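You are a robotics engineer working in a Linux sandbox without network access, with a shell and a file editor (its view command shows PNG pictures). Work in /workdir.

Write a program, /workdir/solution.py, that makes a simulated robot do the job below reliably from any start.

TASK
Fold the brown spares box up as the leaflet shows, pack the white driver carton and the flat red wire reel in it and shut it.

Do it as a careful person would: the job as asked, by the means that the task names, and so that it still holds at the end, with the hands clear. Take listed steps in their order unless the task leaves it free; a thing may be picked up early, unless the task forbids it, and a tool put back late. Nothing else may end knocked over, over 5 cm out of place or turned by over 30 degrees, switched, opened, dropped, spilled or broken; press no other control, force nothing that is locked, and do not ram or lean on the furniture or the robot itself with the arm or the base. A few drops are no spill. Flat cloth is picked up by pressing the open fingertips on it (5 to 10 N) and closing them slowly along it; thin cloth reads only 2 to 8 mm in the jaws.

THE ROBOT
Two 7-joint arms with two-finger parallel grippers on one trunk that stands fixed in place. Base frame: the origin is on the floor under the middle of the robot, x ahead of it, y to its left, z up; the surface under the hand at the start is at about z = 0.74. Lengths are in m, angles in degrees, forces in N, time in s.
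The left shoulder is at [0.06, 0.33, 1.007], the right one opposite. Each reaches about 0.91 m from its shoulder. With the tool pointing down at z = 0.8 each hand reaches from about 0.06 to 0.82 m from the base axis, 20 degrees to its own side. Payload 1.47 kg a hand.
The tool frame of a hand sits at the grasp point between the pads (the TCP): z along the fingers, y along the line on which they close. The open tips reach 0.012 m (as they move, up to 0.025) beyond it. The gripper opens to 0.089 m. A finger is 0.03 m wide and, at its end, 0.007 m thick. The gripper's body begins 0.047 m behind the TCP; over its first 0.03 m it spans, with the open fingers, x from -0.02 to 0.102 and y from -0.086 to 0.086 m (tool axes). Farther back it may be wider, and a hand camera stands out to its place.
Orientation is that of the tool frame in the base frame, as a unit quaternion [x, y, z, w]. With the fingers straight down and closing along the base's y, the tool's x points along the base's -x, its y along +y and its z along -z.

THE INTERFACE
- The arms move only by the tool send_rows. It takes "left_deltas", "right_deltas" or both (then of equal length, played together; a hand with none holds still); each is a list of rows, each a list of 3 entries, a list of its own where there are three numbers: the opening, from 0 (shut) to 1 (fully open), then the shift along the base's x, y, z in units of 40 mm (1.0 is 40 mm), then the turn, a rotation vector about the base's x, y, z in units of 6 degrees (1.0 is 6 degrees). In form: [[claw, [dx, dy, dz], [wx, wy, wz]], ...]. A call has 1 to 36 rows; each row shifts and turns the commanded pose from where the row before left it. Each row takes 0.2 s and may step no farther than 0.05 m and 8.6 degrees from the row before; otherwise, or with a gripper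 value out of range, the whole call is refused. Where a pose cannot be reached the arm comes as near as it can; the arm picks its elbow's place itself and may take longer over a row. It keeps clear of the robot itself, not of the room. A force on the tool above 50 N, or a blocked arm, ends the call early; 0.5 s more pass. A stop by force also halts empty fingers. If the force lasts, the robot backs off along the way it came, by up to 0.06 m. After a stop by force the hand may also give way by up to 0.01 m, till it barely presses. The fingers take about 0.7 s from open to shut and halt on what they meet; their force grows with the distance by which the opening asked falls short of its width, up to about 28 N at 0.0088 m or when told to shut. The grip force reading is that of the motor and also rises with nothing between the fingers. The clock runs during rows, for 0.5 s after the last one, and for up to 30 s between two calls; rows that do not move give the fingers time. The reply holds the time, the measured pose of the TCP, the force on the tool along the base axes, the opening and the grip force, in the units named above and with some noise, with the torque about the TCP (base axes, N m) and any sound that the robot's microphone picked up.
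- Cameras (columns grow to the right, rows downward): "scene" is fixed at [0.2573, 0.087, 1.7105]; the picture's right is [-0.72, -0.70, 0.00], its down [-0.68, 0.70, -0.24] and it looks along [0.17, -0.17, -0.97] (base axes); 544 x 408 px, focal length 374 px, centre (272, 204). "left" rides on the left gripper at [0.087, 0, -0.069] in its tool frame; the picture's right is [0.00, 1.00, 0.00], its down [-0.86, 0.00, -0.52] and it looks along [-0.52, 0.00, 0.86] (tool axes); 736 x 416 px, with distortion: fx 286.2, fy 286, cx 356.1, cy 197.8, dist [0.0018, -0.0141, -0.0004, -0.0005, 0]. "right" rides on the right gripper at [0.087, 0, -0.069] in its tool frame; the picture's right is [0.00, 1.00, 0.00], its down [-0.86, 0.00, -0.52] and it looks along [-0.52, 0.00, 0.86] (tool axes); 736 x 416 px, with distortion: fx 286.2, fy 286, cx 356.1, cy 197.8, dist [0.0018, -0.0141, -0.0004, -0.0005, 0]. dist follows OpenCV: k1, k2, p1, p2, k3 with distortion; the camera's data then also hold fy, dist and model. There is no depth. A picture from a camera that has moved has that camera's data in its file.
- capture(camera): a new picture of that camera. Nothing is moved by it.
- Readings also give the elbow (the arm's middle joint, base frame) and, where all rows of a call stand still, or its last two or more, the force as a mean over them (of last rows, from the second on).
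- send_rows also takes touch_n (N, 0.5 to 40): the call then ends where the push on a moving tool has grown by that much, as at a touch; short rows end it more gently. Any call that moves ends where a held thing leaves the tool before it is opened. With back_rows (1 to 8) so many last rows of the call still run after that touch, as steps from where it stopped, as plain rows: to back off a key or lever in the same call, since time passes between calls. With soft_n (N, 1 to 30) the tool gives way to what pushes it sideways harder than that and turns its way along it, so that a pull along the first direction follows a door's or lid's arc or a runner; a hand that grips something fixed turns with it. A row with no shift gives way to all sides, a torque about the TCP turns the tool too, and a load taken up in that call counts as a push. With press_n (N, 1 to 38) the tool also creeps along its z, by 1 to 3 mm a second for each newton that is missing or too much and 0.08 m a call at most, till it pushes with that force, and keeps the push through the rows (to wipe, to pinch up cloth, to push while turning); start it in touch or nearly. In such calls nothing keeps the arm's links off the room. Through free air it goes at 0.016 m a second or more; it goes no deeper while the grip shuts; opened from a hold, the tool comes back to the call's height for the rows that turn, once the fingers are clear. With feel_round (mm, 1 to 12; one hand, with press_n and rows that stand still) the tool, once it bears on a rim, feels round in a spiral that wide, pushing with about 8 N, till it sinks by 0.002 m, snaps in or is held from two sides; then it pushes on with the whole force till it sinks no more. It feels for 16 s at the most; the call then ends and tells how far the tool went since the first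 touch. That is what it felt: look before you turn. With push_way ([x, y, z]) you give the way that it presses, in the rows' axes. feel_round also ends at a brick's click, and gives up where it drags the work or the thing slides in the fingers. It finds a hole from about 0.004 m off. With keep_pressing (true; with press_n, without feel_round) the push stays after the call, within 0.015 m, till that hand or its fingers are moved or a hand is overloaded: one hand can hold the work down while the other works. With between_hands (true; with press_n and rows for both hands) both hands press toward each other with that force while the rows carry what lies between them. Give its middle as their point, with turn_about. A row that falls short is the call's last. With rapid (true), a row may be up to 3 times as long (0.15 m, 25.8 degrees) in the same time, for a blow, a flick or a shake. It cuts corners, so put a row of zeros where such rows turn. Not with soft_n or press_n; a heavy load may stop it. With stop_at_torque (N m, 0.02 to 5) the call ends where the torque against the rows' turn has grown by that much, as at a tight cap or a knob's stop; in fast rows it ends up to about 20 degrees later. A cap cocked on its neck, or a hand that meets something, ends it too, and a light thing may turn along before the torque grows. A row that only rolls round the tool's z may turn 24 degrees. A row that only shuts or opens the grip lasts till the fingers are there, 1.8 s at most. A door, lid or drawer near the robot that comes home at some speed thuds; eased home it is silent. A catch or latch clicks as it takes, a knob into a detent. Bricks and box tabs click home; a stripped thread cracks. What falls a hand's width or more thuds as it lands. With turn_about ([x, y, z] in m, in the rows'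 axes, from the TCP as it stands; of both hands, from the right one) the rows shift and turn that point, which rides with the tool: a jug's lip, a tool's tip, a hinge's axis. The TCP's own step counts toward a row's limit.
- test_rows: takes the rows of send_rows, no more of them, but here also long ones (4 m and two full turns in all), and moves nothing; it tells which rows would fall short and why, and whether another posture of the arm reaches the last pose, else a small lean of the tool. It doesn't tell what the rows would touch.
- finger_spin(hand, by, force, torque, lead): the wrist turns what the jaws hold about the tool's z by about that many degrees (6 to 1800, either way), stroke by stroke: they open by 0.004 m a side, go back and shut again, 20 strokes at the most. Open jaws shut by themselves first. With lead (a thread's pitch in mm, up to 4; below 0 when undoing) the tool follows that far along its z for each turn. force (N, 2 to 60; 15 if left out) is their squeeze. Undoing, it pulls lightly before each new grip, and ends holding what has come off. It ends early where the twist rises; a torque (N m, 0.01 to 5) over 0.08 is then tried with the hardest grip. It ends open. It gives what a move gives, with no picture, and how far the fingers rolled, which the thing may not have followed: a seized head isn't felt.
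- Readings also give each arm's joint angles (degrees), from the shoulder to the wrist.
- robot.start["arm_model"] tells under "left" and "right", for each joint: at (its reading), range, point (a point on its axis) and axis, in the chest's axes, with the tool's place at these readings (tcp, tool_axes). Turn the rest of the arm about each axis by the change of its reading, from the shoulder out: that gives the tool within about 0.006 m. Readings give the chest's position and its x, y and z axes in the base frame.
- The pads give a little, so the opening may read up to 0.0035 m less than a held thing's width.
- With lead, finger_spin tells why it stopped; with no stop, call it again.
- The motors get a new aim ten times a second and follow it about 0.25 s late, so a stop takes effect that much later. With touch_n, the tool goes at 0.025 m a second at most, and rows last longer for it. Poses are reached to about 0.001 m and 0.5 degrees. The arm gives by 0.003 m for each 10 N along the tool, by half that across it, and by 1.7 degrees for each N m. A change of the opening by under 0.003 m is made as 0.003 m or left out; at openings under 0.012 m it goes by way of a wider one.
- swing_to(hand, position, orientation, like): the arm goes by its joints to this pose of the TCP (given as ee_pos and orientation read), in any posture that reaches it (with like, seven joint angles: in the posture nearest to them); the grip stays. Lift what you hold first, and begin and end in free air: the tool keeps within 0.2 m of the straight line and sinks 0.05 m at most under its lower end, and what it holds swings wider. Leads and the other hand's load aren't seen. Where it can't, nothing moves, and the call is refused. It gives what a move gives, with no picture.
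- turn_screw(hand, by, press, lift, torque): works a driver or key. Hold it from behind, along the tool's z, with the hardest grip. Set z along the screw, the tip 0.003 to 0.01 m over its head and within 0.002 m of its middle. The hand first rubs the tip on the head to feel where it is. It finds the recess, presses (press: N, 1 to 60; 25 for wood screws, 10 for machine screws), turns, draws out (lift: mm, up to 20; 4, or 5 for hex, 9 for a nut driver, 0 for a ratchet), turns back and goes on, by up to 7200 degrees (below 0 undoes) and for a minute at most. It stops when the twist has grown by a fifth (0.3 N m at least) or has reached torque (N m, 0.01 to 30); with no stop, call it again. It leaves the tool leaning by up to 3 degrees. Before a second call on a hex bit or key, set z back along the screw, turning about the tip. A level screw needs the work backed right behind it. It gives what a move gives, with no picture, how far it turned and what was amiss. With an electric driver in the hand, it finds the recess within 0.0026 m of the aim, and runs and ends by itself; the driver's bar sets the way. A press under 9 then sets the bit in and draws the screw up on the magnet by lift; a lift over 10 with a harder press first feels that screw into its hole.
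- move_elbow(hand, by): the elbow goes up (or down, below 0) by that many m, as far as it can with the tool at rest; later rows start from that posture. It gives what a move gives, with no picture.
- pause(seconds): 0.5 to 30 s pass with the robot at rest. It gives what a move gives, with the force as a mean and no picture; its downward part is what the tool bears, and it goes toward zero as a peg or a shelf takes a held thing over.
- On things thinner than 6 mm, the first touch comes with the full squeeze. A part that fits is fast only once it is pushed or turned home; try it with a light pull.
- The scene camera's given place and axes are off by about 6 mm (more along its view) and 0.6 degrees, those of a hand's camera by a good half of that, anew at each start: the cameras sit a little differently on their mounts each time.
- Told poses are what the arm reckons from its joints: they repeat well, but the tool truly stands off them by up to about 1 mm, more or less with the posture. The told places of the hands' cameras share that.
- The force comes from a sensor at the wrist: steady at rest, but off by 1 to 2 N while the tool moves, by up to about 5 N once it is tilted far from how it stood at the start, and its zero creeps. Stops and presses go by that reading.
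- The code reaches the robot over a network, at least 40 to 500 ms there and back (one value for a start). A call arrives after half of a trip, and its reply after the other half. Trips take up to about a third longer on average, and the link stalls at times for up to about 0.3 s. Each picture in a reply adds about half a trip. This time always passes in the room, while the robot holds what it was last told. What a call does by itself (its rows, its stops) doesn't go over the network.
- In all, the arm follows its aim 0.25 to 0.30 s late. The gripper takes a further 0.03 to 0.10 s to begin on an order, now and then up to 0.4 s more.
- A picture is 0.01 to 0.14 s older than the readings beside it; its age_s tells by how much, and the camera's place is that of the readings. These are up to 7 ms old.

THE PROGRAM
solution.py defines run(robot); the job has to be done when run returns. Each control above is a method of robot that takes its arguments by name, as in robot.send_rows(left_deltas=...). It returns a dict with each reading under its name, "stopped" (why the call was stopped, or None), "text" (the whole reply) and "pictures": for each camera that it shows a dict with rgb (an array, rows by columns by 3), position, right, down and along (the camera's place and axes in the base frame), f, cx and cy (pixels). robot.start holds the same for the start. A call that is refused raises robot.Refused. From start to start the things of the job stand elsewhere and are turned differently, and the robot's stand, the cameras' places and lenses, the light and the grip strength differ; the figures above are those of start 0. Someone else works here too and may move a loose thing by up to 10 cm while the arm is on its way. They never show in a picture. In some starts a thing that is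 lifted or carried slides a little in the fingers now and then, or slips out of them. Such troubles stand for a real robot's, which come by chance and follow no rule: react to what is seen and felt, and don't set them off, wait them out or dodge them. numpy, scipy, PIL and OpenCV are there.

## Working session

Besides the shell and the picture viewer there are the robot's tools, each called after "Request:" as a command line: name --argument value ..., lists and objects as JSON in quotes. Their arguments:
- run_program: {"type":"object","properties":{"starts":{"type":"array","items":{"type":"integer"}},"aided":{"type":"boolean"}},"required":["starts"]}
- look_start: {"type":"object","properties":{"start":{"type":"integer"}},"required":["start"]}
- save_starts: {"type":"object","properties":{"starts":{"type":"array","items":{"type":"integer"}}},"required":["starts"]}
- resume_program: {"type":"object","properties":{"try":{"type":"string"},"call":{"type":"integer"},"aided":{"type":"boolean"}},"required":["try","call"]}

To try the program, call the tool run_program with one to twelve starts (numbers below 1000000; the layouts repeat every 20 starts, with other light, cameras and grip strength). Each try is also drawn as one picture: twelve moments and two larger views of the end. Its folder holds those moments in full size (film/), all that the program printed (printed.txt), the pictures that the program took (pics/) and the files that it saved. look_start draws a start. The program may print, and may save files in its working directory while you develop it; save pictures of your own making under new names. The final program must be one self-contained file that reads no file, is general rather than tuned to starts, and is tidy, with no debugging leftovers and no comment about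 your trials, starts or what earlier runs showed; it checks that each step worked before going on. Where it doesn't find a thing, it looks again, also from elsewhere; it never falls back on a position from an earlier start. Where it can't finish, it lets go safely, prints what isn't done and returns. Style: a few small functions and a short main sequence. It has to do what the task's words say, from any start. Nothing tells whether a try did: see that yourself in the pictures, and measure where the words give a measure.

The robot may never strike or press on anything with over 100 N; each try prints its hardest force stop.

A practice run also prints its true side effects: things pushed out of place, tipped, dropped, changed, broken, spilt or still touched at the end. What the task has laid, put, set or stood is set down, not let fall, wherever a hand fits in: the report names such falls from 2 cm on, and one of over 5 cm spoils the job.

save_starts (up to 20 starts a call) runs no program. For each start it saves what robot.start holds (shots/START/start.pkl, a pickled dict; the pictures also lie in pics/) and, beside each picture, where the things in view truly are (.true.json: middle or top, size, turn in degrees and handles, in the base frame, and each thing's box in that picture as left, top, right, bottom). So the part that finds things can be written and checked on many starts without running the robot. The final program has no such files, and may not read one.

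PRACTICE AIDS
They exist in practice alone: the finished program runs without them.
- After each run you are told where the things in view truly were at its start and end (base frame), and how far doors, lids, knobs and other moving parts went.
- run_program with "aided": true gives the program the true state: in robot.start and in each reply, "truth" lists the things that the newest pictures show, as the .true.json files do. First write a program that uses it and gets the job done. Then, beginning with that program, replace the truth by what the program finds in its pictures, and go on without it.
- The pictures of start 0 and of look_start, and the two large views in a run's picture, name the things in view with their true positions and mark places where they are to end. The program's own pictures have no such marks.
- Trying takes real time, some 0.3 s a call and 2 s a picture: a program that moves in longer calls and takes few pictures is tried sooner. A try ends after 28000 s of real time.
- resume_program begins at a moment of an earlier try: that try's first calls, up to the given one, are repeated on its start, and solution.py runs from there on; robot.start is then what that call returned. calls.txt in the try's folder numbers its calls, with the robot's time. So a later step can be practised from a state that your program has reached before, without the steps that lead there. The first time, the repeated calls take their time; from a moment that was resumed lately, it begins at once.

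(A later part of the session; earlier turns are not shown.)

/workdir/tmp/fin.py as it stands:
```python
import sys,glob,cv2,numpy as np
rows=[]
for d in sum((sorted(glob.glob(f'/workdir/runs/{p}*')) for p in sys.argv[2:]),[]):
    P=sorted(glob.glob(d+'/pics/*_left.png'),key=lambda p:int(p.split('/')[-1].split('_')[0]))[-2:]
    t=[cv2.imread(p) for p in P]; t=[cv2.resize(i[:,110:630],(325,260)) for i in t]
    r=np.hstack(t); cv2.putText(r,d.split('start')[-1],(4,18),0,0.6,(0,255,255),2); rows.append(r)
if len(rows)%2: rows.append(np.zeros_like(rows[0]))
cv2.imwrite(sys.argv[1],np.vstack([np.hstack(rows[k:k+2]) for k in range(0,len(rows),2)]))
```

View /workdir/tmp/fin106.png

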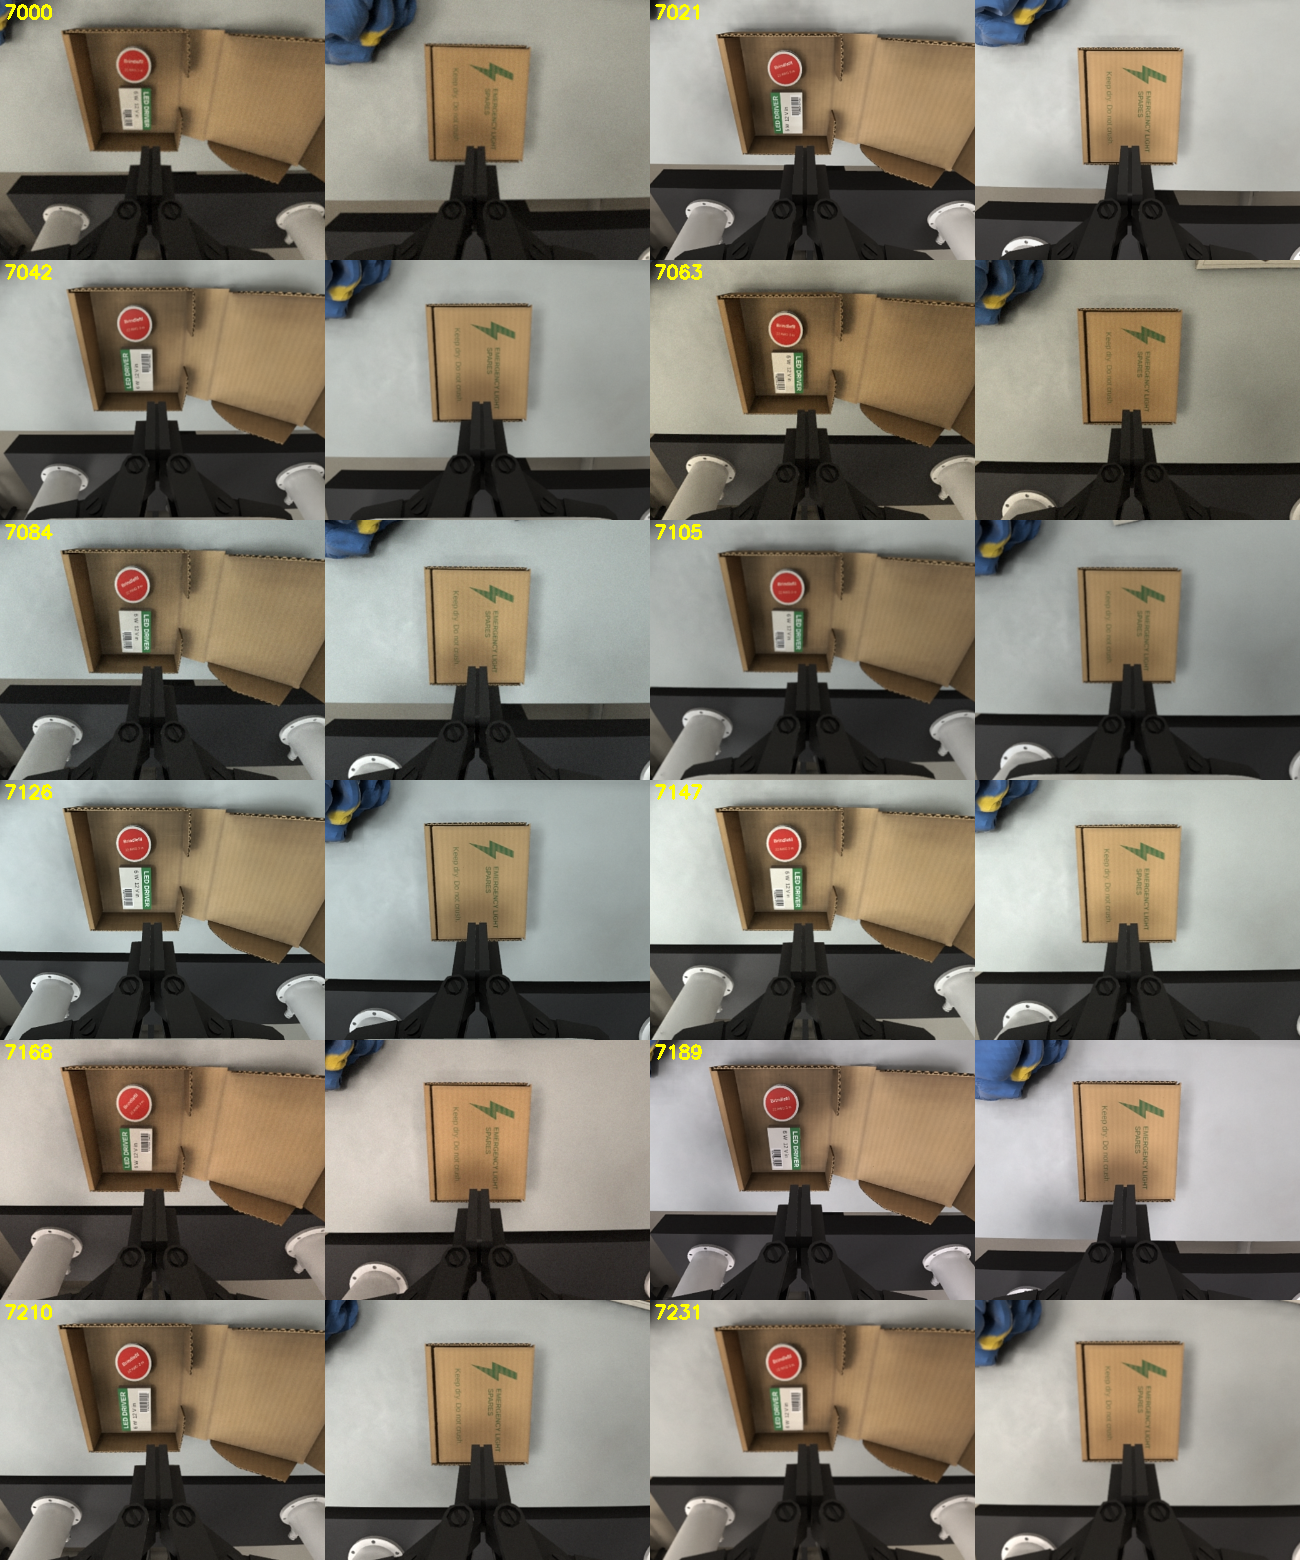

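Request:
run_program --starts '[7252,7273,7294,7315,7336,7357,7378,7399]'

```text
start 7252: the program ran to its end; ended at 1116 s after 543 calls; force stops 0; side effects: none; picture: runs/107_start7252/film.png
truly, at the start (base frame, m): brown spares box middle [0.456, -0.031, 0.741], turned 173.0 degrees; white driver carton middle [0.394, 0.244, 0.748], turned -33.0 degrees; brown spares box inside top [0.455, -0.033, 0.743], turned 173.0 degrees; flat red wire reel middle [0.518, 0.226, 0.748], turned -86.0 degrees; brown spares box back wall middle [0.443, -0.134, 0.741], turned to -0.0 degrees (shut 90.0, open 0.0); brown spares box lid middle [0.431, -0.233, 0.741], turned to 0.0 degrees (shut 90.0, open 0.0); blue workshop t-shirt middle [0.628, 0.407, 0.784], its own corners (two of the hem, then the upper outer ends) [[0.722, 0.416, 0.744], [0.618, 0.388, 0.742], [0.709, 0.536, 0.752], [0.697, 0.348, 0.741]], the middle of its top edge [0.518, 0.44, 0.744], 12% lying open; brown spares box left back ear middle [0.561, -0.147, 0.741], turned to 0.0 degrees (shut 90.0, open 0.0); brown spares box right back ear middle [0.325, -0.118, 0.741], turned to 0.0 degrees (shut 90.0, open 0.0); brown spares box left lid wing middle [0.537, -0.249, 0.741], turned to 0.0 degrees (shut 90.0, open 0.0); brown spares box right lid wing middle [0.323, -0.223, 0.741], turned to 0.0 degrees (shut 90.0, open 0.0); brown spares box left side middle [0.574, -0.046, 0.741], turned to -0.0 degrees (shut 90.0, open 0.0); brown spares box right side middle [0.337, -0.016, 0.741], turned to -0.0 degrees (shut 90.0, open 0.0); brown spares box lid flap middle [0.419, -0.326, 0.741], turned to 0.0 degrees (shut 90.0, open 0.0); brown spares box inner wall middle [0.476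, 0.133, 0.741], turned to -0.0 degrees (shut 90.0, open 0.0); brown spares box front wall middle [0.468, 0.073, 0.741], turned to -0.0 degrees (shut 90.0, open 0.0)
truly, at the end (base frame, m): brown spares box middle [0.452, 0.114, 0.741], turned -180.0 degrees; brown spares box wall top middle [0.452, 0.188, 0.797], turned to 86.9 degrees (shut 90.0, open 0.0); brown spares box lid middle [0.452, 0.107, 0.797], turned to 92.2 degrees (shut 90.0, open 0.0); brown spares box lid flap middle [0.452, 0.179, 0.774], turned to 87.5 degrees (shut 90.0, open 0.0); brown spares box inner wall middle [0.452, 0.184, 0.77], turned to 92.3 degrees (shut 90.0, open 0.0); brown spares box front wall middle [0.452, 0.191, 0.769], turned to 89.5 degrees (shut 90.0, open 0.0); brown spares box left lid wing middle [0.54, 0.111, 0.776], turned to 88.0 degrees (shut 90.0, open 0.0); brown spares box right lid wing middle [0.364, 0.11, 0.776], turned to 88.0 degrees (shut 90.0, open 0.0); brown spares box left side middle [0.544, 0.114, 0.769], turned to 89.3 degrees (shut 90.0, open 0.0); brown spares box right side middle [0.36, 0.114, 0.769], turned to 89.3 degrees (shut 90.0, open 0.0); brown spares box back wall middle [0.452, 0.036, 0.769], turned to 87.7 degrees (shut 90.0, open 0.0); blue workshop t-shirt middle [0.628, 0.407, 0.784], its own corners (two of the hem, then the upper outer ends) [[0.722, 0.416, 0.744], [0.618, 0.388, 0.742], [0.709, 0.536, 0.752], [0.697, 0.348, 0.741]], the middle of its top edge [0.518, 0.44, 0.744], 12% lying open; box leaflet middle [0.74, -0.061, 0.873], turned -94.0 degrees
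truly, parts that move: brown spares box back wall turns from 90 (shut) to 0 (open) degrees: -0 at the start, -0.3 to 90.5 on the way, 87.7 at the end; brown spares box lid turns from 90 (shut) to 0 (open) degrees: 0 at the start, -0.5 to 92.2 on the way, 92.2 at the end; brown spares box left back ear turns from 90 (shut) to 0 (open) degrees: 0 at the start, -18.6 to 160.1 on the way, 89.5 at the end; brown spares box right back ear turns from 90 (shut) to 0 (open) degrees: 0 at the start, -11.6 to 162.4 on the way, 89.5 at the end; brown spares box left lid wing turns from 90 (shut) to 0 (open) degrees: 0 at the start, 0 to 163.4 on the way, 88 at the end; brown spares box right lid wing turns from 90 (shut) to 0 (open) degrees: 0 at the start, 0 to 162.9 on the way, 88 at the end; brown spares box left side turns from 90 (shut) to 0 (open) degrees: -0 at the start, -0 to 142.9 on the way, 89.3 at the end; brown spares box right side turns from 90 (shut) to 0 (open) degrees: -0 at the start, -0 to 140.3 on the way, 89.3 at the end
The box is folded, packed and shut.

start 7273: the program ran to its end; ended at 1053 s after 528 calls; force stops 0; side effects: none; picture: runs/107_start7273/film.png
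truly, at the start (base frame, m): brown spares box middle [0.41, -0.175, 0.741], turned 167.0 degrees; white driver carton middle [0.315, 0.125, 0.748], turned 111.0 degrees; brown spares box inside top [0.41, -0.177, 0.743], turned 167.0 degrees; flat red wire reel middle [0.452, 0.124, 0.748], turned -112.0 degrees; brown spares box back wall middle [0.388, -0.277, 0.741], turned to -0.0 degrees (shut 90.0, open 0.0); brown spares box inner wall middle [0.446, -0.014, 0.741], turned to -0.0 degrees (shut 90.0, open 0.0); brown spares box wall top middle [0.44, -0.043, 0.741], turned to -0.0 degrees (shut 90.0, open 0.0); brown spares box left back ear middle [0.504, -0.301, 0.741], turned to 0.0 degrees (shut 90.0, open 0.0); brown spares box left side middle [0.527, -0.201, 0.741], turned to -0.0 degrees (shut 90.0, open 0.0); brown spares box right back ear middle [0.272, -0.25, 0.741], turned to 0.0 degrees (shut 90.0, open 0.0); brown spares box right side middle [0.294, -0.149, 0.741], turned to -0.0 degrees (shut 90.0, open 0.0); brown spares box lid middle [0.366, -0.374, 0.741], turned to 0.0 degrees (shut 90.0, open 0.0); brown spares box front wall middle [0.433, -0.074, 0.741], turned to -0.0 degrees (shut 90.0, open 0.0); blue workshop t-shirt middle [0.578, 0.358, 0.784], its own corners (two of the hem, then the upper outer ends) [[0.672, 0.366, 0.744], [0.568, 0.339, 0.742], [0.658, 0.487, 0.752], [0.647, 0.298, 0.741]], the middle of its top edge [0.467, 0.39, 0.744], 12% lying open; brown spares box right front ear middle [0.317, -0.049, 0.741], turned to -0.0 degrees (shut 90.0, open 0.0); brown spares box left lid wing middle [0.471, -0.401, 0.741], turned to 0.0 degrees (shut 90.0, open 0.0)
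truly, at the end (base frame, m): brown spares box middle [0.394, 0.111, 0.741], turned -179.0 degrees; brown spares box wall top middle [0.393, 0.184, 0.797], turned to 89.3 degrees (shut 90.0, open 0.0); brown spares box lid middle [0.394, 0.104, 0.796], turned to 92.9 degrees (shut 90.0, open 0.0); brown spares box lid flap middle [0.393, 0.176, 0.772], turned to 86.9 degrees (shut 90.0, open 0.0); brown spares box inner wall middle [0.393, 0.18, 0.769], turned to 90.0 degrees (shut 90.0, open 0.0); brown spares box front wall middle [0.393, 0.188, 0.769], turned to 89.5 degrees (shut 90.0, open 0.0); brown spares box left lid wing middle [0.482, 0.107, 0.775], turned to 88.1 degrees (shut 90.0, open 0.0); brown spares box right lid wing middle [0.306, 0.106, 0.775], turned to 88.1 degrees (shut 90.0, open 0.0); brown spares box left side middle [0.486, 0.112, 0.769], turned to 89.4 degrees (shut 90.0, open 0.0); brown spares box right side middle [0.302, 0.11, 0.769], turned to 89.4 degrees (shut 90.0, open 0.0); brown spares box back wall middle [0.395, 0.033, 0.769], turned to 87.7 degrees (shut 90.0, open 0.0); brown spares box left back ear middle [0.457, 0.038, 0.769], turned to 89.5 degrees (shut 90.0, open 0.0); blue workshop t-shirt middle [0.578, 0.357, 0.783], its own corners (two of the hem, then the upper outer ends) [[0.672, 0.366, 0.744], [0.568, 0.339, 0.742], [0.658, 0.487, 0.752], [0.647, 0.298, 0.741]], the middle of its top edge [0.467, 0.39, 0.744], 12% lying open; box leaflet middle [0.688, -0.136, 0.873], turned -88.0 degrees
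truly, parts that move: brown spares box back wall turns from 90 (shut) to 0 (open) degrees: -0 at the start, -0.4 to 90.5 on the way, 87.7 at the end; brown spares box inner wall turns from 90 (shut) to 0 (open) degrees: -0 at the start, -7.7 to 109.5 on the way, 90 at the end; brown spares box wall top turns from 90 (shut) to 0 (open) degrees: -0 at the start, -0 to 111 on the way, 89.3 at the end; brown spares box left back ear turns from 90 (shut) to 0 (open) degrees: 0 at the start, -14.8 to 159 on the way, 89.5 at the end; brown spares box left side turns from 90 (shut) to 0 (open) degrees: -0 at the start, -0 to 141.8 on the way, 89.4 at the end; brown spares box right back ear turns from 90 (shut) to 0 (open) degrees: 0 at the start, -10.3 to 163.5 on the way, 89.4 at the end; brown spares box right side turns from 90 (shut) to 0 (open) degrees: -0 at the start, -0 to 139.7 on the way, 89.4 at the end; brown spares box lid turns from 90 (shut) to 0 (open) degrees: 0 at the start, -0.4 to 92.9 on the way, 92.9 at the end
The box is folded, packed and shut.

start 7294: the program ran to its end; ended at 1123 s after 564 calls; force stops 0; side effects: none; picture: runs/107_start7294/film.png
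truly, at the start (base frame, m): brown spares box middle [0.413, -0.205, 0.741], turned 162.0 degrees; white driver carton middle [0.363, 0.183, 0.748], turned -96.0 degrees; brown spares box inside top [0.412, -0.207, 0.743], turned 162.0 degrees; flat red wire reel middle [0.469, 0.17, 0.748], turned -57.0 degrees; brown spares box left side middle [0.526, -0.241, 0.741], turned to -0.0 degrees (shut 90.0, open 0.0); brown spares box back wall middle [0.381, -0.304, 0.741], turned to -0.0 degrees (shut 90.0, open 0.0); brown spares box left back ear middle [0.495, -0.339, 0.741], turned to 0.0 degrees (shut 90.0, open 0.0); brown spares box front wall middle [0.444, -0.106, 0.741], turned to -0.0 degrees (shut 90.0, open 0.0); brown spares box left front ear middle [0.557, -0.144, 0.741], turned to -0.0 degrees (shut 90.0, open 0.0); brown spares box wall top middle [0.454, -0.076, 0.741], turned to -0.0 degrees (shut 90.0, open 0.0); box leaflet middle [0.692, -0.173, 0.873], turned -85.0 degrees; brown spares box right side middle [0.299, -0.169, 0.741], turned to -0.0 degrees (shut 90.0, open 0.0); brown spares box right back ear middle [0.268, -0.267, 0.741], turned to 0.0 degrees (shut 90.0, open 0.0); brown spares box inner wall middle [0.463, -0.047, 0.741], turned to -0.0 degrees (shut 90.0, open 0.0); brown spares box lid middle [0.351, -0.399, 0.741], turned to 0.0 degrees (shut 90.0, open 0.0); brown spares box left lid wing middle [0.453, -0.435, 0.741], turned to 0.0 degrees (shut 90.0, open 0.0)
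truly, at the end (base frame, m): brown spares box middle [0.402, 0.108, 0.741], turned -179.0 degrees; brown spares box wall top middle [0.401, 0.182, 0.797], turned to 88.9 degrees (shut 90.0, open 0.0); brown spares box lid middle [0.403, 0.101, 0.796], turned to 92.5 degrees (shut 90.0, open 0.0); brown spares box lid flap middle [0.401, 0.174, 0.773], turned to 87.2 degrees (shut 90.0, open 0.0); brown spares box inner wall middle [0.401, 0.178, 0.77], turned to 90.4 degrees (shut 90.0, open 0.0); brown spares box front wall middle [0.401, 0.185, 0.769], turned to 89.5 degrees (shut 90.0, open 0.0); brown spares box left lid wing middle [0.49, 0.106, 0.775], turned to 88.0 degrees (shut 90.0, open 0.0); brown spares box right lid wing middle [0.315, 0.103, 0.775], turned to 88.0 degrees (shut 90.0, open 0.0); brown spares box left side middle [0.494, 0.11, 0.769], turned to 89.3 degrees (shut 90.0, open 0.0); brown spares box right side middle [0.311, 0.107, 0.769], turned to 89.3 degrees (shut 90.0, open 0.0); brown spares box back wall middle [0.404, 0.031, 0.769], turned to 87.7 degrees (shut 90.0, open 0.0); brown spares box left back ear middle [0.466, 0.036, 0.769], turned to 89.5 degrees (shut 90.0, open 0.0); blue workshop t-shirt middle [0.578, 0.358, 0.783], its own corners (two of the hem, then the upper outer ends) [[0.672, 0.366, 0.744], [0.568, 0.339, 0.742], [0.658, 0.487, 0.752], [0.647, 0.298, 0.741]], the middle of its top edge [0.467, 0.39, 0.744], 12% lying open; box leaflet middle [0.692, -0.173, 0.873], turned -85.0 degrees
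truly, parts that move: brown spares box left side turns from 90 (shut) to 0 (open) degrees: -0 at the start, -0 to 142.4 on the way, 89.3 at the end; brown spares box back wall turns from 90 (shut) to 0 (open) degrees: -0 at the start, -0.1 to 90.5 on the way, 87.7 at the end; brown spares box left back ear turns from 90 (shut) to 0 (open) degrees: 0 at the start, -17.2 to 158 on the way, 89.5 at the end; brown spares box front wall turns from 90 (shut) to 0 (open) degrees: -0 at the start, -0.1 to 91.2 on the way, 89.5 at the end; brown spares box left front ear turns from 90 (shut) to 0 (open) degrees: -0 at the start, -17.2 to 159.7 on the way, 89.6 at the end; brown spares box wall top turns from 90 (shut) to 0 (open) degrees: -0 at the start, -0 to 109.6 on the way, 88.9 at the end; brown spares box right side turns from 90 (shut) to 0 (open) degrees: -0 at the start, -0 to 139.9 on the way, 89.3 at the end; brown spares box right back ear turns from 90 (shut) to 0 (open) degrees: 0 at the start, -10.7 to 163.1 on the way, 89.4 at the end
The box is folded, packed and shut.

start 7315: the program ran to its end; ended at 1149 s after 529 calls; force stops 0; side effects: none; picture: runs/107_start7315/film.png
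truly, at the start (base frame, m): brown spares box middle [0.404, -0.036, 0.741], turned 178.0 degrees; white driver carton middle [0.33, 0.243, 0.748], turned -170.0 degrees; brown spares box inside top [0.404, -0.038, 0.743], turned 178.0 degrees; flat red wire reel middle [0.469, 0.222, 0.748], turned -81.0 degrees; blue workshop t-shirt middle [0.578, 0.407, 0.784], its own corners (two of the hem, then the upper outer ends) [[0.672, 0.416, 0.744], [0.568, 0.388, 0.742], [0.659, 0.536, 0.752], [0.647, 0.348, 0.741]], the middle of its top edge [0.468, 0.44, 0.744], 12% lying open; brown spares box back wall middle [0.401, -0.141, 0.741], turned to -0.0 degrees (shut 90.0, open 0.0); brown spares box left back ear middle [0.52, -0.143, 0.741], turned to 0.0 degrees (shut 90.0, open 0.0); brown spares box left side middle [0.523, -0.04, 0.741], turned to -0.0 degrees (shut 90.0, open 0.0); box leaflet middle [0.68, -0.031, 0.873], turned -95.0 degrees; brown spares box lid middle [0.398, -0.24, 0.741], turned to 0.0 degrees (shut 90.0, open 0.0); brown spares box left lid wing middle [0.505, -0.246, 0.741], turned to 0.0 degrees (shut 90.0, open 0.0); brown spares box front wall middle [0.408, 0.068, 0.741], turned to -0.0 degrees (shut 90.0, open 0.0); brown spares box right back ear middle [0.282, -0.135, 0.741], turned to 0.0 degrees (shut 90.0, open 0.0); brown spares box left front ear middle [0.527, 0.062, 0.741], turned to -0.0 degrees (shut 90.0, open 0.0); brown spares box right side middle [0.285, -0.032, 0.741], turned to -0.0 degrees (shut 90.0, open 0.0); brown spares box inner wall middle [0.41, 0.129, 0.741], turned to -0.0 degrees (shut 90.0, open 0.0)
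truly, at the end (base frame, m): brown spares box middle [0.391, 0.11, 0.741], turned -180.0 degrees; brown spares box wall top middle [0.391, 0.183, 0.797], turned to 88.8 degrees (shut 90.0, open 0.0); brown spares box lid middle [0.391, 0.103, 0.796], turned to 92.8 degrees (shut 90.0, open 0.0); brown spares box lid flap middle [0.391, 0.175, 0.772], turned to 87.0 degrees (shut 90.0, open 0.0); brown spares box inner wall middle [0.391, 0.18, 0.77], turned to 90.5 degrees (shut 90.0, open 0.0); brown spares box front wall middle [0.391, 0.187, 0.769], turned to 89.5 degrees (shut 90.0, open 0.0); brown spares box right lid wing middle [0.303, 0.106, 0.775], turned to 88.1 degrees (shut 90.0, open 0.0); brown spares box left lid wing middle [0.479, 0.106, 0.775], turned to 88.1 degrees (shut 90.0, open 0.0); brown spares box right side middle [0.299, 0.11, 0.769], turned to 89.4 degrees (shut 90.0, open 0.0); brown spares box left side middle [0.483, 0.11, 0.769], turned to 89.4 degrees (shut 90.0, open 0.0); brown spares box back wall middle [0.391, 0.032, 0.769], turned to 87.7 degrees (shut 90.0, open 0.0); brown spares box left back ear middle [0.453, 0.036, 0.769], turned to 89.6 degrees (shut 90.0, open 0.0); blue workshop t-shirt middle [0.578, 0.407, 0.784], its own corners (two of the hem, then the upper outer ends) [[0.672, 0.416, 0.744], [0.568, 0.388, 0.742], [0.659, 0.536, 0.752], [0.647, 0.348, 0.741]], the middle of its top edge [0.468, 0.44, 0.744], 12% lying open; box leaflet middle [0.68, -0.031, 0.873], turned -95.0 degrees
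truly, parts that move: brown spares box back wall turns from 90 (shut) to 0 (open) degrees: -0 at the start, -0.3 to 90.5 on the way, 87.7 at the end; brown spares box left back ear turns from 90 (shut) to 0 (open) degrees: 0 at the start, -14.2 to 160.7 on the way, 89.6 at the end; brown spares box left side turns from 90 (shut) to 0 (open) degrees: -0 at the start, -0 to 141.6 on the way, 89.4 at the end; brown spares box lid turns from 90 (shut) to 0 (open) degrees: 0 at the start, -0.4 to 92.8 on the way, 92.8 at the end; brown spares box left lid wing turns from 90 (shut) to 0 (open) degrees: 0 at the start, 0 to 163.1 on the way, 88.1 at the end; brown spares box front wall turns from 90 (shut) to 0 (open) degrees: -0 at the start, -0 to 90.9 on the way, 89.5 at the end; brown spares box right back ear turns from 90 (shut) to 0 (open) degrees: 0 at the start, -11.8 to 162.8 on the way, 89.4 at the end; brown spares box left front ear turns from 90 (shut) to 0 (open) degrees: -0 at the start, -14.2 to 162.1 on the way, 89.6 at the end
The box is folded, packed and shut.

start 7336: the program ran to its end; ended at 1192 s after 553 calls; force stops 0; side effects: none; picture: runs/107_start7336/film.png
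truly, at the start (base frame, m): brown spares box middle [0.401, -0.145, 0.741], turned -179.0 degrees; white driver carton middle [0.335, 0.154, 0.748], turned 113.0 degrees; brown spares box inside top [0.401, -0.147, 0.743], turned -179.0 degrees; flat red wire reel middle [0.421, 0.117, 0.748], turned -83.0 degrees; brown spares box back wall middle [0.403, -0.25, 0.741], turned to -0.0 degrees (shut 90.0, open 0.0); blue workshop t-shirt middle [0.578, 0.358, 0.784], its own corners (two of the hem, then the upper outer ends) [[0.672, 0.366, 0.744], [0.568, 0.339, 0.742], [0.658, 0.487, 0.752], [0.647, 0.298, 0.741]], the middle of its top edge [0.467, 0.39, 0.744], 12% lying open; brown spares box left side middle [0.52, -0.143, 0.741], turned to -0.0 degrees (shut 90.0, open 0.0); brown spares box left back ear middle [0.522, -0.245, 0.741], turned to 0.0 degrees (shut 90.0, open 0.0); box leaflet middle [0.666, -0.143, 0.873], turned -86.0 degrees; brown spares box right side middle [0.282, -0.148, 0.741], turned to -0.0 degrees (shut 90.0, open 0.0); brown spares box front wall middle [0.399, -0.041, 0.741], turned to -0.0 degrees (shut 90.0, open 0.0); brown spares box right back ear middle [0.284, -0.25, 0.741], turned to 0.0 degrees (shut 90.0, open 0.0); brown spares box lid middle [0.405, -0.349, 0.741], turned to 0.0 degrees (shut 90.0, open 0.0); brown spares box left front ear middle [0.518, -0.04, 0.741], turned to -0.0 degrees (shut 90.0, open 0.0); brown spares box wall top middle [0.398, -0.01, 0.741], turned to -0.0 degrees (shut 90.0, open 0.0); brown spares box left lid wing middle [0.513, -0.35, 0.741], turned to 0.0 degrees (shut 90.0, open 0.0)
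truly, at the end (base frame, m): brown spares box middle [0.376, 0.113, 0.741], turned -180.0 degrees; brown spares box wall top middle [0.375, 0.187, 0.797], turned to 88.4 degrees (shut 90.0, open 0.0); brown spares box lid middle [0.376, 0.106, 0.796], turned to 92.9 degrees (shut 90.0, open 0.0); brown spares box lid flap middle [0.375, 0.178, 0.772], turned to 86.8 degrees (shut 90.0, open 0.0); brown spares box inner wall middle [0.375, 0.183, 0.77], turned to 90.8 degrees (shut 90.0, open 0.0); brown spares box front wall middle [0.375, 0.19, 0.769], turned to 89.5 degrees (shut 90.0, open 0.0); brown spares box left lid wing middle [0.463, 0.11, 0.775], turned to 88.1 degrees (shut 90.0, open 0.0); brown spares box left side middle [0.467, 0.114, 0.769], turned to 89.4 degrees (shut 90.0, open 0.0); brown spares box right side middle [0.284, 0.113, 0.769], turned to 89.4 degrees (shut 90.0, open 0.0); brown spares box back wall middle [0.376, 0.036, 0.769], turned to 87.7 degrees (shut 90.0, open 0.0); brown spares box left back ear middle [0.438, 0.04, 0.769], turned to 89.6 degrees (shut 90.0, open 0.0); blue workshop t-shirt middle [0.578, 0.358, 0.784], its own corners (two of the hem, then the upper outer ends) [[0.672, 0.366, 0.744], [0.568, 0.339, 0.742], [0.658, 0.487, 0.752], [0.647, 0.298, 0.741]], the middle of its top edge [0.467, 0.39, 0.744], 12% lying open; box leaflet middle [0.666, -0.143, 0.873], turned -86.0 degrees
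truly, parts that move: brown spares box back wall turns from 90 (shut) to 0 (open) degrees: -0 at the start, -0.1 to 90.5 on the way, 87.7 at the end; brown spares box left side turns from 90 (shut) to 0 (open) degrees: -0 at the start, -0 to 141.1 on the way, 89.4 at the end; brown spares box left back ear turns from 90 (shut) to 0 (open) degrees: 0 at the start, -13.2 to 160.4 on the way, 89.6 at the end; brown spares box right side turns from 90 (shut) to 0 (open) degrees: -0 at the start, -0 to 139.6 on the way, 89.4 at the end; brown spares box front wall turns from 90 (shut) to 0 (open) degrees: -0 at the start, -0.1 to 90.8 on the way, 89.5 at the end; brown spares box right back ear turns from 90 (shut) to 0 (open) degrees: 0 at the start, -10.1 to 159.8 on the way, 89.5 at the end; brown spares box lid turns from 90 (shut) to 0 (open) degrees: 0 at the start, -0.4 to 92.9 on the way, 92.9 at the end; brown spares box left front ear turns from 90 (shut) to 0 (open) degrees: -0 at the start, -13.2 to 162.9 on the way, 89.6 at the end
The box is folded, packed and shut.

start 7357: the program ran to its end; ended at 1149 s after 550 calls; force stops 0; side effects: none; picture: runs/107_start7357/film.png
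truly, at the start (base frame, m): brown spares box middle [0.452, -0.237, 0.741], turned 169.0 degrees; white driver carton middle [0.363, 0.065, 0.748], turned 68.0 degrees; brown spares box inside top [0.451, -0.238, 0.743], turned 169.0 degrees; flat red wire reel middle [0.462, 0.123, 0.748], turned -73.0 degrees; brown spares box inner wall middle [0.485, -0.075, 0.741], turned to -0.0 degrees (shut 90.0, open 0.0); brown spares box wall top middle [0.479, -0.104, 0.741], turned to -0.0 degrees (shut 90.0, open 0.0); brown spares box right side middle [0.335, -0.213, 0.741], turned to 0.0 degrees (shut 90.0, open 0.0); brown spares box right back ear middle [0.315, -0.314, 0.741], turned to 0.0 degrees (shut 90.0, open 0.0); brown spares box back wall middle [0.431, -0.339, 0.741], turned to -0.0 degrees (shut 90.0, open 0.0); blue workshop t-shirt middle [0.628, 0.308, 0.784], its own corners (two of the hem, then the upper outer ends) [[0.722, 0.316, 0.744], [0.618, 0.289, 0.742], [0.708, 0.437, 0.752], [0.697, 0.248, 0.741]], the middle of its top edge [0.517, 0.34, 0.744], 12% lying open; brown spares box right front ear middle [0.356, -0.113, 0.741], turned to -0.0 degrees (shut 90.0, open 0.0); brown spares box front wall middle [0.473, -0.135, 0.741], turned to -0.0 degrees (shut 90.0, open 0.0); brown spares box left side middle [0.569, -0.26, 0.741], turned to -0.0 degrees (shut 90.0, open 0.0); brown spares box lid middle [0.411, -0.436, 0.741], turned to 0.0 degrees (shut 90.0, open 0.0); brown spares box right lid wing middle [0.305, -0.418, 0.741], turned to 0.0 degrees (shut 90.0, open 0.0); brown spares box left back ear middle [0.548, -0.361, 0.741], turned to 0.0 degrees (shut 90.0, open 0.0)
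truly, at the end (base frame, m): brown spares box middle [0.432, 0.113, 0.741], turned 180.0 degrees; brown spares box wall top middle [0.432, 0.186, 0.797], turned to 88.9 degrees (shut 90.0, open 0.0); brown spares box lid middle [0.432, 0.106, 0.796], turned to 92.3 degrees (shut 90.0, open 0.0); brown spares box lid flap middle [0.432, 0.178, 0.773], turned to 87.5 degrees (shut 90.0, open 0.0); brown spares box inner wall middle [0.432, 0.183, 0.77], turned to 90.3 degrees (shut 90.0, open 0.0); brown spares box front wall middle [0.432, 0.19, 0.769], turned to 89.5 degrees (shut 90.0, open 0.0); brown spares box right lid wing middle [0.344, 0.109, 0.776], turned to 88.0 degrees (shut 90.0, open 0.0); brown spares box left lid wing middle [0.52, 0.109, 0.776], turned to 88.0 degrees (shut 90.0, open 0.0); brown spares box right side middle [0.34, 0.113, 0.769], turned to 89.3 degrees (shut 90.0, open 0.0); brown spares box left side middle [0.524, 0.113, 0.769], turned to 89.3 degrees (shut 90.0, open 0.0); brown spares box back wall middle [0.432, 0.035, 0.769], turned to 87.7 degrees (shut 90.0, open 0.0); blue workshop t-shirt middle [0.628, 0.307, 0.783], its own corners (two of the hem, then the upper outer ends) [[0.722, 0.316, 0.744], [0.618, 0.289, 0.742], [0.707, 0.438, 0.752], [0.697, 0.248, 0.741]], the middle of its top edge [0.517, 0.34, 0.744], 12% lying open; box leaflet middle [0.713, -0.222, 0.873], turned -89.0 degrees
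truly, parts that move: brown spares box inner wall turns from 90 (shut) to 0 (open) degrees: -0 at the start, -7.2 to 108.3 on the way, 90.3 at the end; brown spares box wall top turns from 90 (shut) to 0 (open) degrees: -0 at the start, -0 to 112 on the way, 88.9 at the end; brown spares box right side turns from 90 (shut) to 0 (open) degrees: 0 at the start, 0 to 139.4 on the way, 89.3 at the end; brown spares box right back ear turns from 90 (shut) to 0 (open) degrees: 0 at the start, -9.6 to 162.5 on the way, 89.4 at the end; brown spares box back wall turns from 90 (shut) to 0 (open) degrees: -0 at the start, -0.3 to 90.5 on the way, 87.7 at the end; brown spares box right front ear turns from 90 (shut) to 0 (open) degrees: -0 at the start, -9.6 to 163.1 on the way, 89.6 at the end; brown spares box front wall turns from 90 (shut) to 0 (open) degrees: -0 at the start, -0 to 90.9 on the way, 89.5 at the end; brown spares box left side turns from 90 (shut) to 0 (open) degrees: -0 at the start, -0 to 141.8 on the way, 89.3 at the end
The box is folded, packed and shut.

start 7378: the program ran to its end; ended at 1037 s after 528 calls; force stops 0; side effects: none; picture: runs/107_start7378/film.png
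truly, at the start (base frame, m): brown spares box middle [0.41, -0.123, 0.741], turned -169.0 degrees; white driver carton middle [0.347, 0.224, 0.748], turned 172.0 degrees; brown spares box inside top [0.41, -0.124, 0.743], turned -169.0 degrees; flat red wire reel middle [0.437, 0.189, 0.748], turned -99.0 degrees; brown spares box left side middle [0.527, -0.1, 0.741], turned to -0.0 degrees (shut 90.0, open 0.0); brown spares box front wall middle [0.39, -0.02, 0.741], turned to -0.0 degrees (shut 90.0, open 0.0); brown spares box left front ear middle [0.507, 0.001, 0.741], turned to -0.0 degrees (shut 90.0, open 0.0); brown spares box back wall middle [0.43, -0.225, 0.741], turned to -0.0 degrees (shut 90.0, open 0.0); brown spares box wall top middle [0.384, 0.01, 0.741], turned to -0.0 degrees (shut 90.0, open 0.0); brown spares box left back ear middle [0.546, -0.201, 0.741], turned to 0.0 degrees (shut 90.0, open 0.0); box leaflet middle [0.681, 0.011, 0.873], turned -85.0 degrees; brown spares box inner wall middle [0.378, 0.04, 0.741], turned to -0.0 degrees (shut 90.0, open 0.0); brown spares box right side middle [0.293, -0.146, 0.741], turned to -0.0 degrees (shut 90.0, open 0.0); brown spares box right front ear middle [0.273, -0.045, 0.741], turned to -0.0 degrees (shut 90.0, open 0.0); brown spares box right back ear middle [0.313, -0.246, 0.741], turned to 0.0 degrees (shut 90.0, open 0.0); blue workshop t-shirt middle [0.578, 0.407, 0.784], its own corners (two of the hem, then the upper outer ends) [[0.672, 0.416, 0.744], [0.568, 0.388, 0.742], [0.659, 0.536, 0.752], [0.647, 0.348, 0.741]], the middle of its top edge [0.468, 0.44, 0.744], 12% lying open
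truly, at the end (base frame, m): brown spares box middle [0.379, 0.11, 0.741], turned -179.0 degrees; brown spares box wall top middle [0.378, 0.184, 0.797], turned to 89.7 degrees (shut 90.0, open 0.0); brown spares box lid middle [0.38, 0.103, 0.796], turned to 92.9 degrees (shut 90.0, open 0.0); brown spares box lid flap middle [0.378, 0.175, 0.772], turned to 86.9 degrees (shut 90.0, open 0.0); brown spares box inner wall middle [0.378, 0.18, 0.769], turned to 89.6 degrees (shut 90.0, open 0.0); brown spares box front wall middle [0.378, 0.187, 0.769], turned to 89.5 degrees (shut 90.0, open 0.0); brown spares box left lid wing middle [0.467, 0.108, 0.775], turned to 88.1 degrees (shut 90.0, open 0.0); brown spares box right lid wing middle [0.292, 0.105, 0.775], turned to 88.1 degrees (shut 90.0, open 0.0); brown spares box left side middle [0.471, 0.112, 0.769], turned to 89.4 degrees (shut 90.0, open 0.0); brown spares box right side middle [0.288, 0.108, 0.769], turned to 89.4 degrees (shut 90.0, open 0.0); brown spares box back wall middle [0.381, 0.032, 0.769], turned to 87.7 degrees (shut 90.0, open 0.0); brown spares box left back ear middle [0.443, 0.038, 0.769], turned to 89.5 degrees (shut 90.0, open 0.0); box leaflet middle [0.681, 0.011, 0.873], turned -85.0 degrees; blue workshop t-shirt middle [0.578, 0.407, 0.784], its own corners (two of the hem, then the upper outer ends) [[0.672, 0.416, 0.744], [0.568, 0.388, 0.742], [0.659, 0.536, 0.752], [0.647, 0.348, 0.741]], the middle of its top edge [0.468, 0.44, 0.744], 12% lying open
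truly, parts that move: brown spares box left side turns from 90 (shut) to 0 (open) degrees: -0 at the start, -0 to 142.6 on the way, 89.4 at the end; brown spares box front wall turns from 90 (shut) to 0 (open) degrees: -0 at the start, -0 to 91.5 on the way, 89.5 at the end; brown spares box left front ear turns from 90 (shut) to 0 (open) degrees: -0 at the start, -17.8 to 157.4 on the way, 89.6 at the end; brown spares box back wall turns from 90 (shut) to 0 (open) degrees: -0 at the start, -0.1 to 90.5 on the way, 87.7 at the end; brown spares box wall top turns from 90 (shut) to 0 (open) degrees: -0 at the start, -0 to 112 on the way, 89.7 at the end; brown spares box left back ear turns from 90 (shut) to 0 (open) degrees: 0 at the start, -17.7 to 157.9 on the way, 89.5 at the end; brown spares box inner wall turns from 90 (shut) to 0 (open) degrees: -0 at the start, -7.8 to 109.2 on the way, 89.6 at the end; brown spares box right side turns from 90 (shut) to 0 (open) degrees: -0 at the start, -0 to 139.1 on the way, 89.4 at the end
The box is folded, packed and shut.

start 7399: the program ran to its end; ended at 1165 s after 529 calls; force stops 0; side effects: none; picture: runs/107_start7399/film.png
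truly, at the start (base frame, m): brown spares box middle [0.534, -0.297, 0.741], turned -155.0 degrees; white driver carton middle [0.414, 0.083, 0.748], turned 142.0 degrees; brown spares box inside top [0.535, -0.299, 0.743], turned -155.0 degrees; flat red wire reel middle [0.543, 0.041, 0.748], turned -101.0 degrees; brown spares box right side middle [0.426, -0.347, 0.741], turned to -0.0 degrees (shut 90.0, open 0.0); brown spares box right front ear middle [0.383, -0.254, 0.741], turned to -0.0 degrees (shut 90.0, open 0.0); brown spares box right back ear middle [0.47, -0.44, 0.741], turned to 0.0 degrees (shut 90.0, open 0.0); brown spares box front wall middle [0.49, -0.203, 0.741], turned to -0.0 degrees (shut 90.0, open 0.0); brown spares box wall top middle [0.477, -0.175, 0.741], turned to -0.0 degrees (shut 90.0, open 0.0); brown spares box inner wall middle [0.464, -0.147, 0.741], turned to -0.0 degrees (shut 90.0, open 0.0); brown spares box back wall middle [0.578, -0.392, 0.741], turned to -0.0 degrees (shut 90.0, open 0.0); brown spares box left front ear middle [0.599, -0.154, 0.741], turned to -0.0 degrees (shut 90.0, open 0.0); blue workshop t-shirt middle [0.678, 0.258, 0.784], its own corners (two of the hem, then the upper outer ends) [[0.772, 0.266, 0.744], [0.668, 0.239, 0.742], [0.758, 0.387, 0.752], [0.747, 0.198, 0.741]], the middle of its top edge [0.567, 0.29, 0.744], 12% lying open; brown spares box right lid wing middle [0.524, -0.53, 0.741], turned to 0.0 degrees (shut 90.0, open 0.0); brown spares box left side middle [0.642, -0.247, 0.741], turned to -0.0 degrees (shut 90.0, open 0.0); brown spares box lid middle [0.62, -0.481, 0.741], turned to 0.0 degrees (shut 90.0, open 0.0)
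truly, at the end (base frame, m): brown spares box middle [0.463, 0.111, 0.741], turned 180.0 degrees; brown spares box wall top middle [0.463, 0.184, 0.797], turned to 89.0 degrees (shut 90.0, open 0.0); brown spares box lid middle [0.463, 0.104, 0.796], turned to 92.6 degrees (shut 90.0, open 0.0); brown spares box lid flap middle [0.463, 0.176, 0.772], turned to 87.1 degrees (shut 90.0, open 0.0); brown spares box inner wall middle [0.463, 0.181, 0.77], turned to 90.3 degrees (shut 90.0, open 0.0); brown spares box front wall middle [0.463, 0.188, 0.769], turned to 89.5 degrees (shut 90.0, open 0.0); brown spares box left lid wing middle [0.55, 0.107, 0.775], turned to 88.1 degrees (shut 90.0, open 0.0); brown spares box right lid wing middle [0.375, 0.107, 0.775], turned to 88.1 degrees (shut 90.0, open 0.0); brown spares box left side middle [0.554, 0.111, 0.769], turned to 89.3 degrees (shut 90.0, open 0.0); brown spares box right side middle [0.371, 0.111, 0.769], turned to 89.3 degrees (shut 90.0, open 0.0); brown spares box back wall middle [0.462, 0.033, 0.769], turned to 87.7 degrees (shut 90.0, open 0.0); blue workshop t-shirt middle [0.678, 0.258, 0.784], its own corners (two of the hem, then the upper outer ends) [[0.772, 0.266, 0.744], [0.668, 0.239, 0.742], [0.758, 0.387, 0.752], [0.747, 0.198, 0.741]], the middle of its top edge [0.567, 0.29, 0.744], 12% lying open; box leaflet middle [0.789, -0.176, 0.873], turned -82.0 degrees
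truly, parts that move: brown spares box right side turns from 90 (shut) to 0 (open) degrees: -0 at the start, -0 to 140 on the way, 89.3 at the end; brown spares box right front ear turns from 90 (shut) to 0 (open) degrees: -0 at the start, -11 to 160.2 on the way, 89.6 at the end; brown spares box right back ear turns from 90 (shut) to 0 (open) degrees: 0 at the start, -11 to 161 on the way, 89.5 at the end; brown spares box front wall turns from 90 (shut) to 0 (open) degrees: -0 at the start, -0.1 to 90.9 on the way, 89.5 at the end; brown spares box wall top turns from 90 (shut) to 0 (open) degrees: -0 at the start, -0 to 109.8 on the way, 89 at the end; brown spares box inner wall turns from 90 (shut) to 0 (open) degrees: -0 at the start, -6.9 to 109 on the way, 90.3 at the end; brown spares box back wall turns from 90 (shut) to 0 (open) degrees: -0 at the start, -0.7 to 90.5 on the way, 87.7 at the end; brown spares box left front ear turns from 90 (shut) to 0 (open) degrees: -0 at the start, -13.6 to 162.6 on the way, 89.6 at the end
The box is folded, packed and shut.
```

```bash
cd /workdir && python3 tmp/fin.py tmp/fin107.png 107; cat runs/107_start*/printed.txt; cp -r src tmp/src_107; cp solution.py tmp/solution_107.py; cmp solution.py runs/107_start7399/solution.py && echo same; grep -n -i -E "truth|open\(|pickle|imwrite|start [0-9]|debug|TODO" solution.py; grep -c -i "held thing left" runs/10[567]*/calls.txt; head -c 1500 runs/107_start7399/calls.txt
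```

```text
The box is folded, packed and shut.
The box is folded, packed and shut.
The box is folded, packed and shut.
The box is folded, packed and shut.
The box is folded, packed and shut.
The box is folded, packed and shut.
The box is folded, packed and shut.
The box is folded, packed and shut.
same
runs/105_start7000/calls.txt:0
runs/105_start7021/calls.txt:0
runs/105_start7042/calls.txt:0
runs/105_start7063/calls.txt:0
runs/106_start7084/calls.txt:0
runs/106_start7105/calls.txt:0
runs/106_start7126/calls.txt:0
runs/106_start7147/calls.txt:0
runs/106_start7168/calls.txt:0
runs/106_start7189/calls.txt:0
runs/106_start7210/calls.txt:0
runs/106_start7231/calls.txt:0
runs/107_start7252/calls.txt:0
runs/107_start7273/calls.txt:0
runs/107_start7294/calls.txt:0
runs/107_start7315/calls.txt:0
runs/107_start7336/calls.txt:0
runs/107_start7357/calls.txt:0
runs/107_start7378/calls.txt:0
runs/107_start7399/calls.txt:0
1 1.0 s send_rows
2 2.1 s send_rows
3 6.6 s swing_to
4 9.1 s send_rows
5 10.2 s send_rows
6 11.3 s send_rows
7 14.7 s swing_to
8 17.2 s send_rows
9 18.4 s send_rows
10 18.8 s capture
11 20.0 s send_rows
12 20.4 s capture
13 22.2 s send_rows
14 24.3 s send_rows
15 25.5 s move_elbow
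16 28.8 s send_rows
17 29.8 s send_rows
18 30.2 s capture
19 33.7 s send_rows
20 34.8 s send_rows
21 35.1 s capture
22 37.2 s send_rows
23 38.2 s send_rows
24 38.6 s capture
25 42.1 s send_rows
26 43.1 s send_rows
27 43.5 s capture
28 47.4 s send_rows
29 50.7 s send_rows
30 52.5 s move_elbow
31 55.8 s send_rows
32 56.9 s send_rows
33 57.3 s capture
34 60.7 s send_rows
35 61.8 s send_rows
36 62.1 s capture
37 64.0 s send_rows
38 65.0 s send_rows
39 65.4 s capture
40 68.8 s send_rows
41 70.0 s send_rows
42 70.3 s capture
43 74.3 s send_rows
44 75.7 s send_rows
45 77.5 s swing_to
46 79.3 s send_rows
47 80.4 s send_rows
48 82.1 s send_rows
49 85.5 s swing_to
50 87.3 s send_rows
51 88.4 s send_rows
52 88.7 s capture
53 90.0 s send_rows
54 90.4 s capture
55 93.6 s send_rows
56 95.7 s send_rows
57 96.9 s move_elbow
58 98.0 s send_rows
59 100.7 s send_rows
60 101.7 s send_rows
61 102.0 s capture
62 103.6 s send_rows
63 109.1 s send_rows
64 111.4 s send_rows
65 112.5 s send_rows
66 113.6 s send_rows
67 114.7 s send_rows
68 119.2 s send_rows
69 120.5 s send_rows
70 124.8 s send_rows
71 127.2 s send_rows
72 128.2 s send_rows
73 129.9 s send_rows
74 131.6 s send_rows
75 132.7 s send_rows
76 133.1 s capture
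77 1
```

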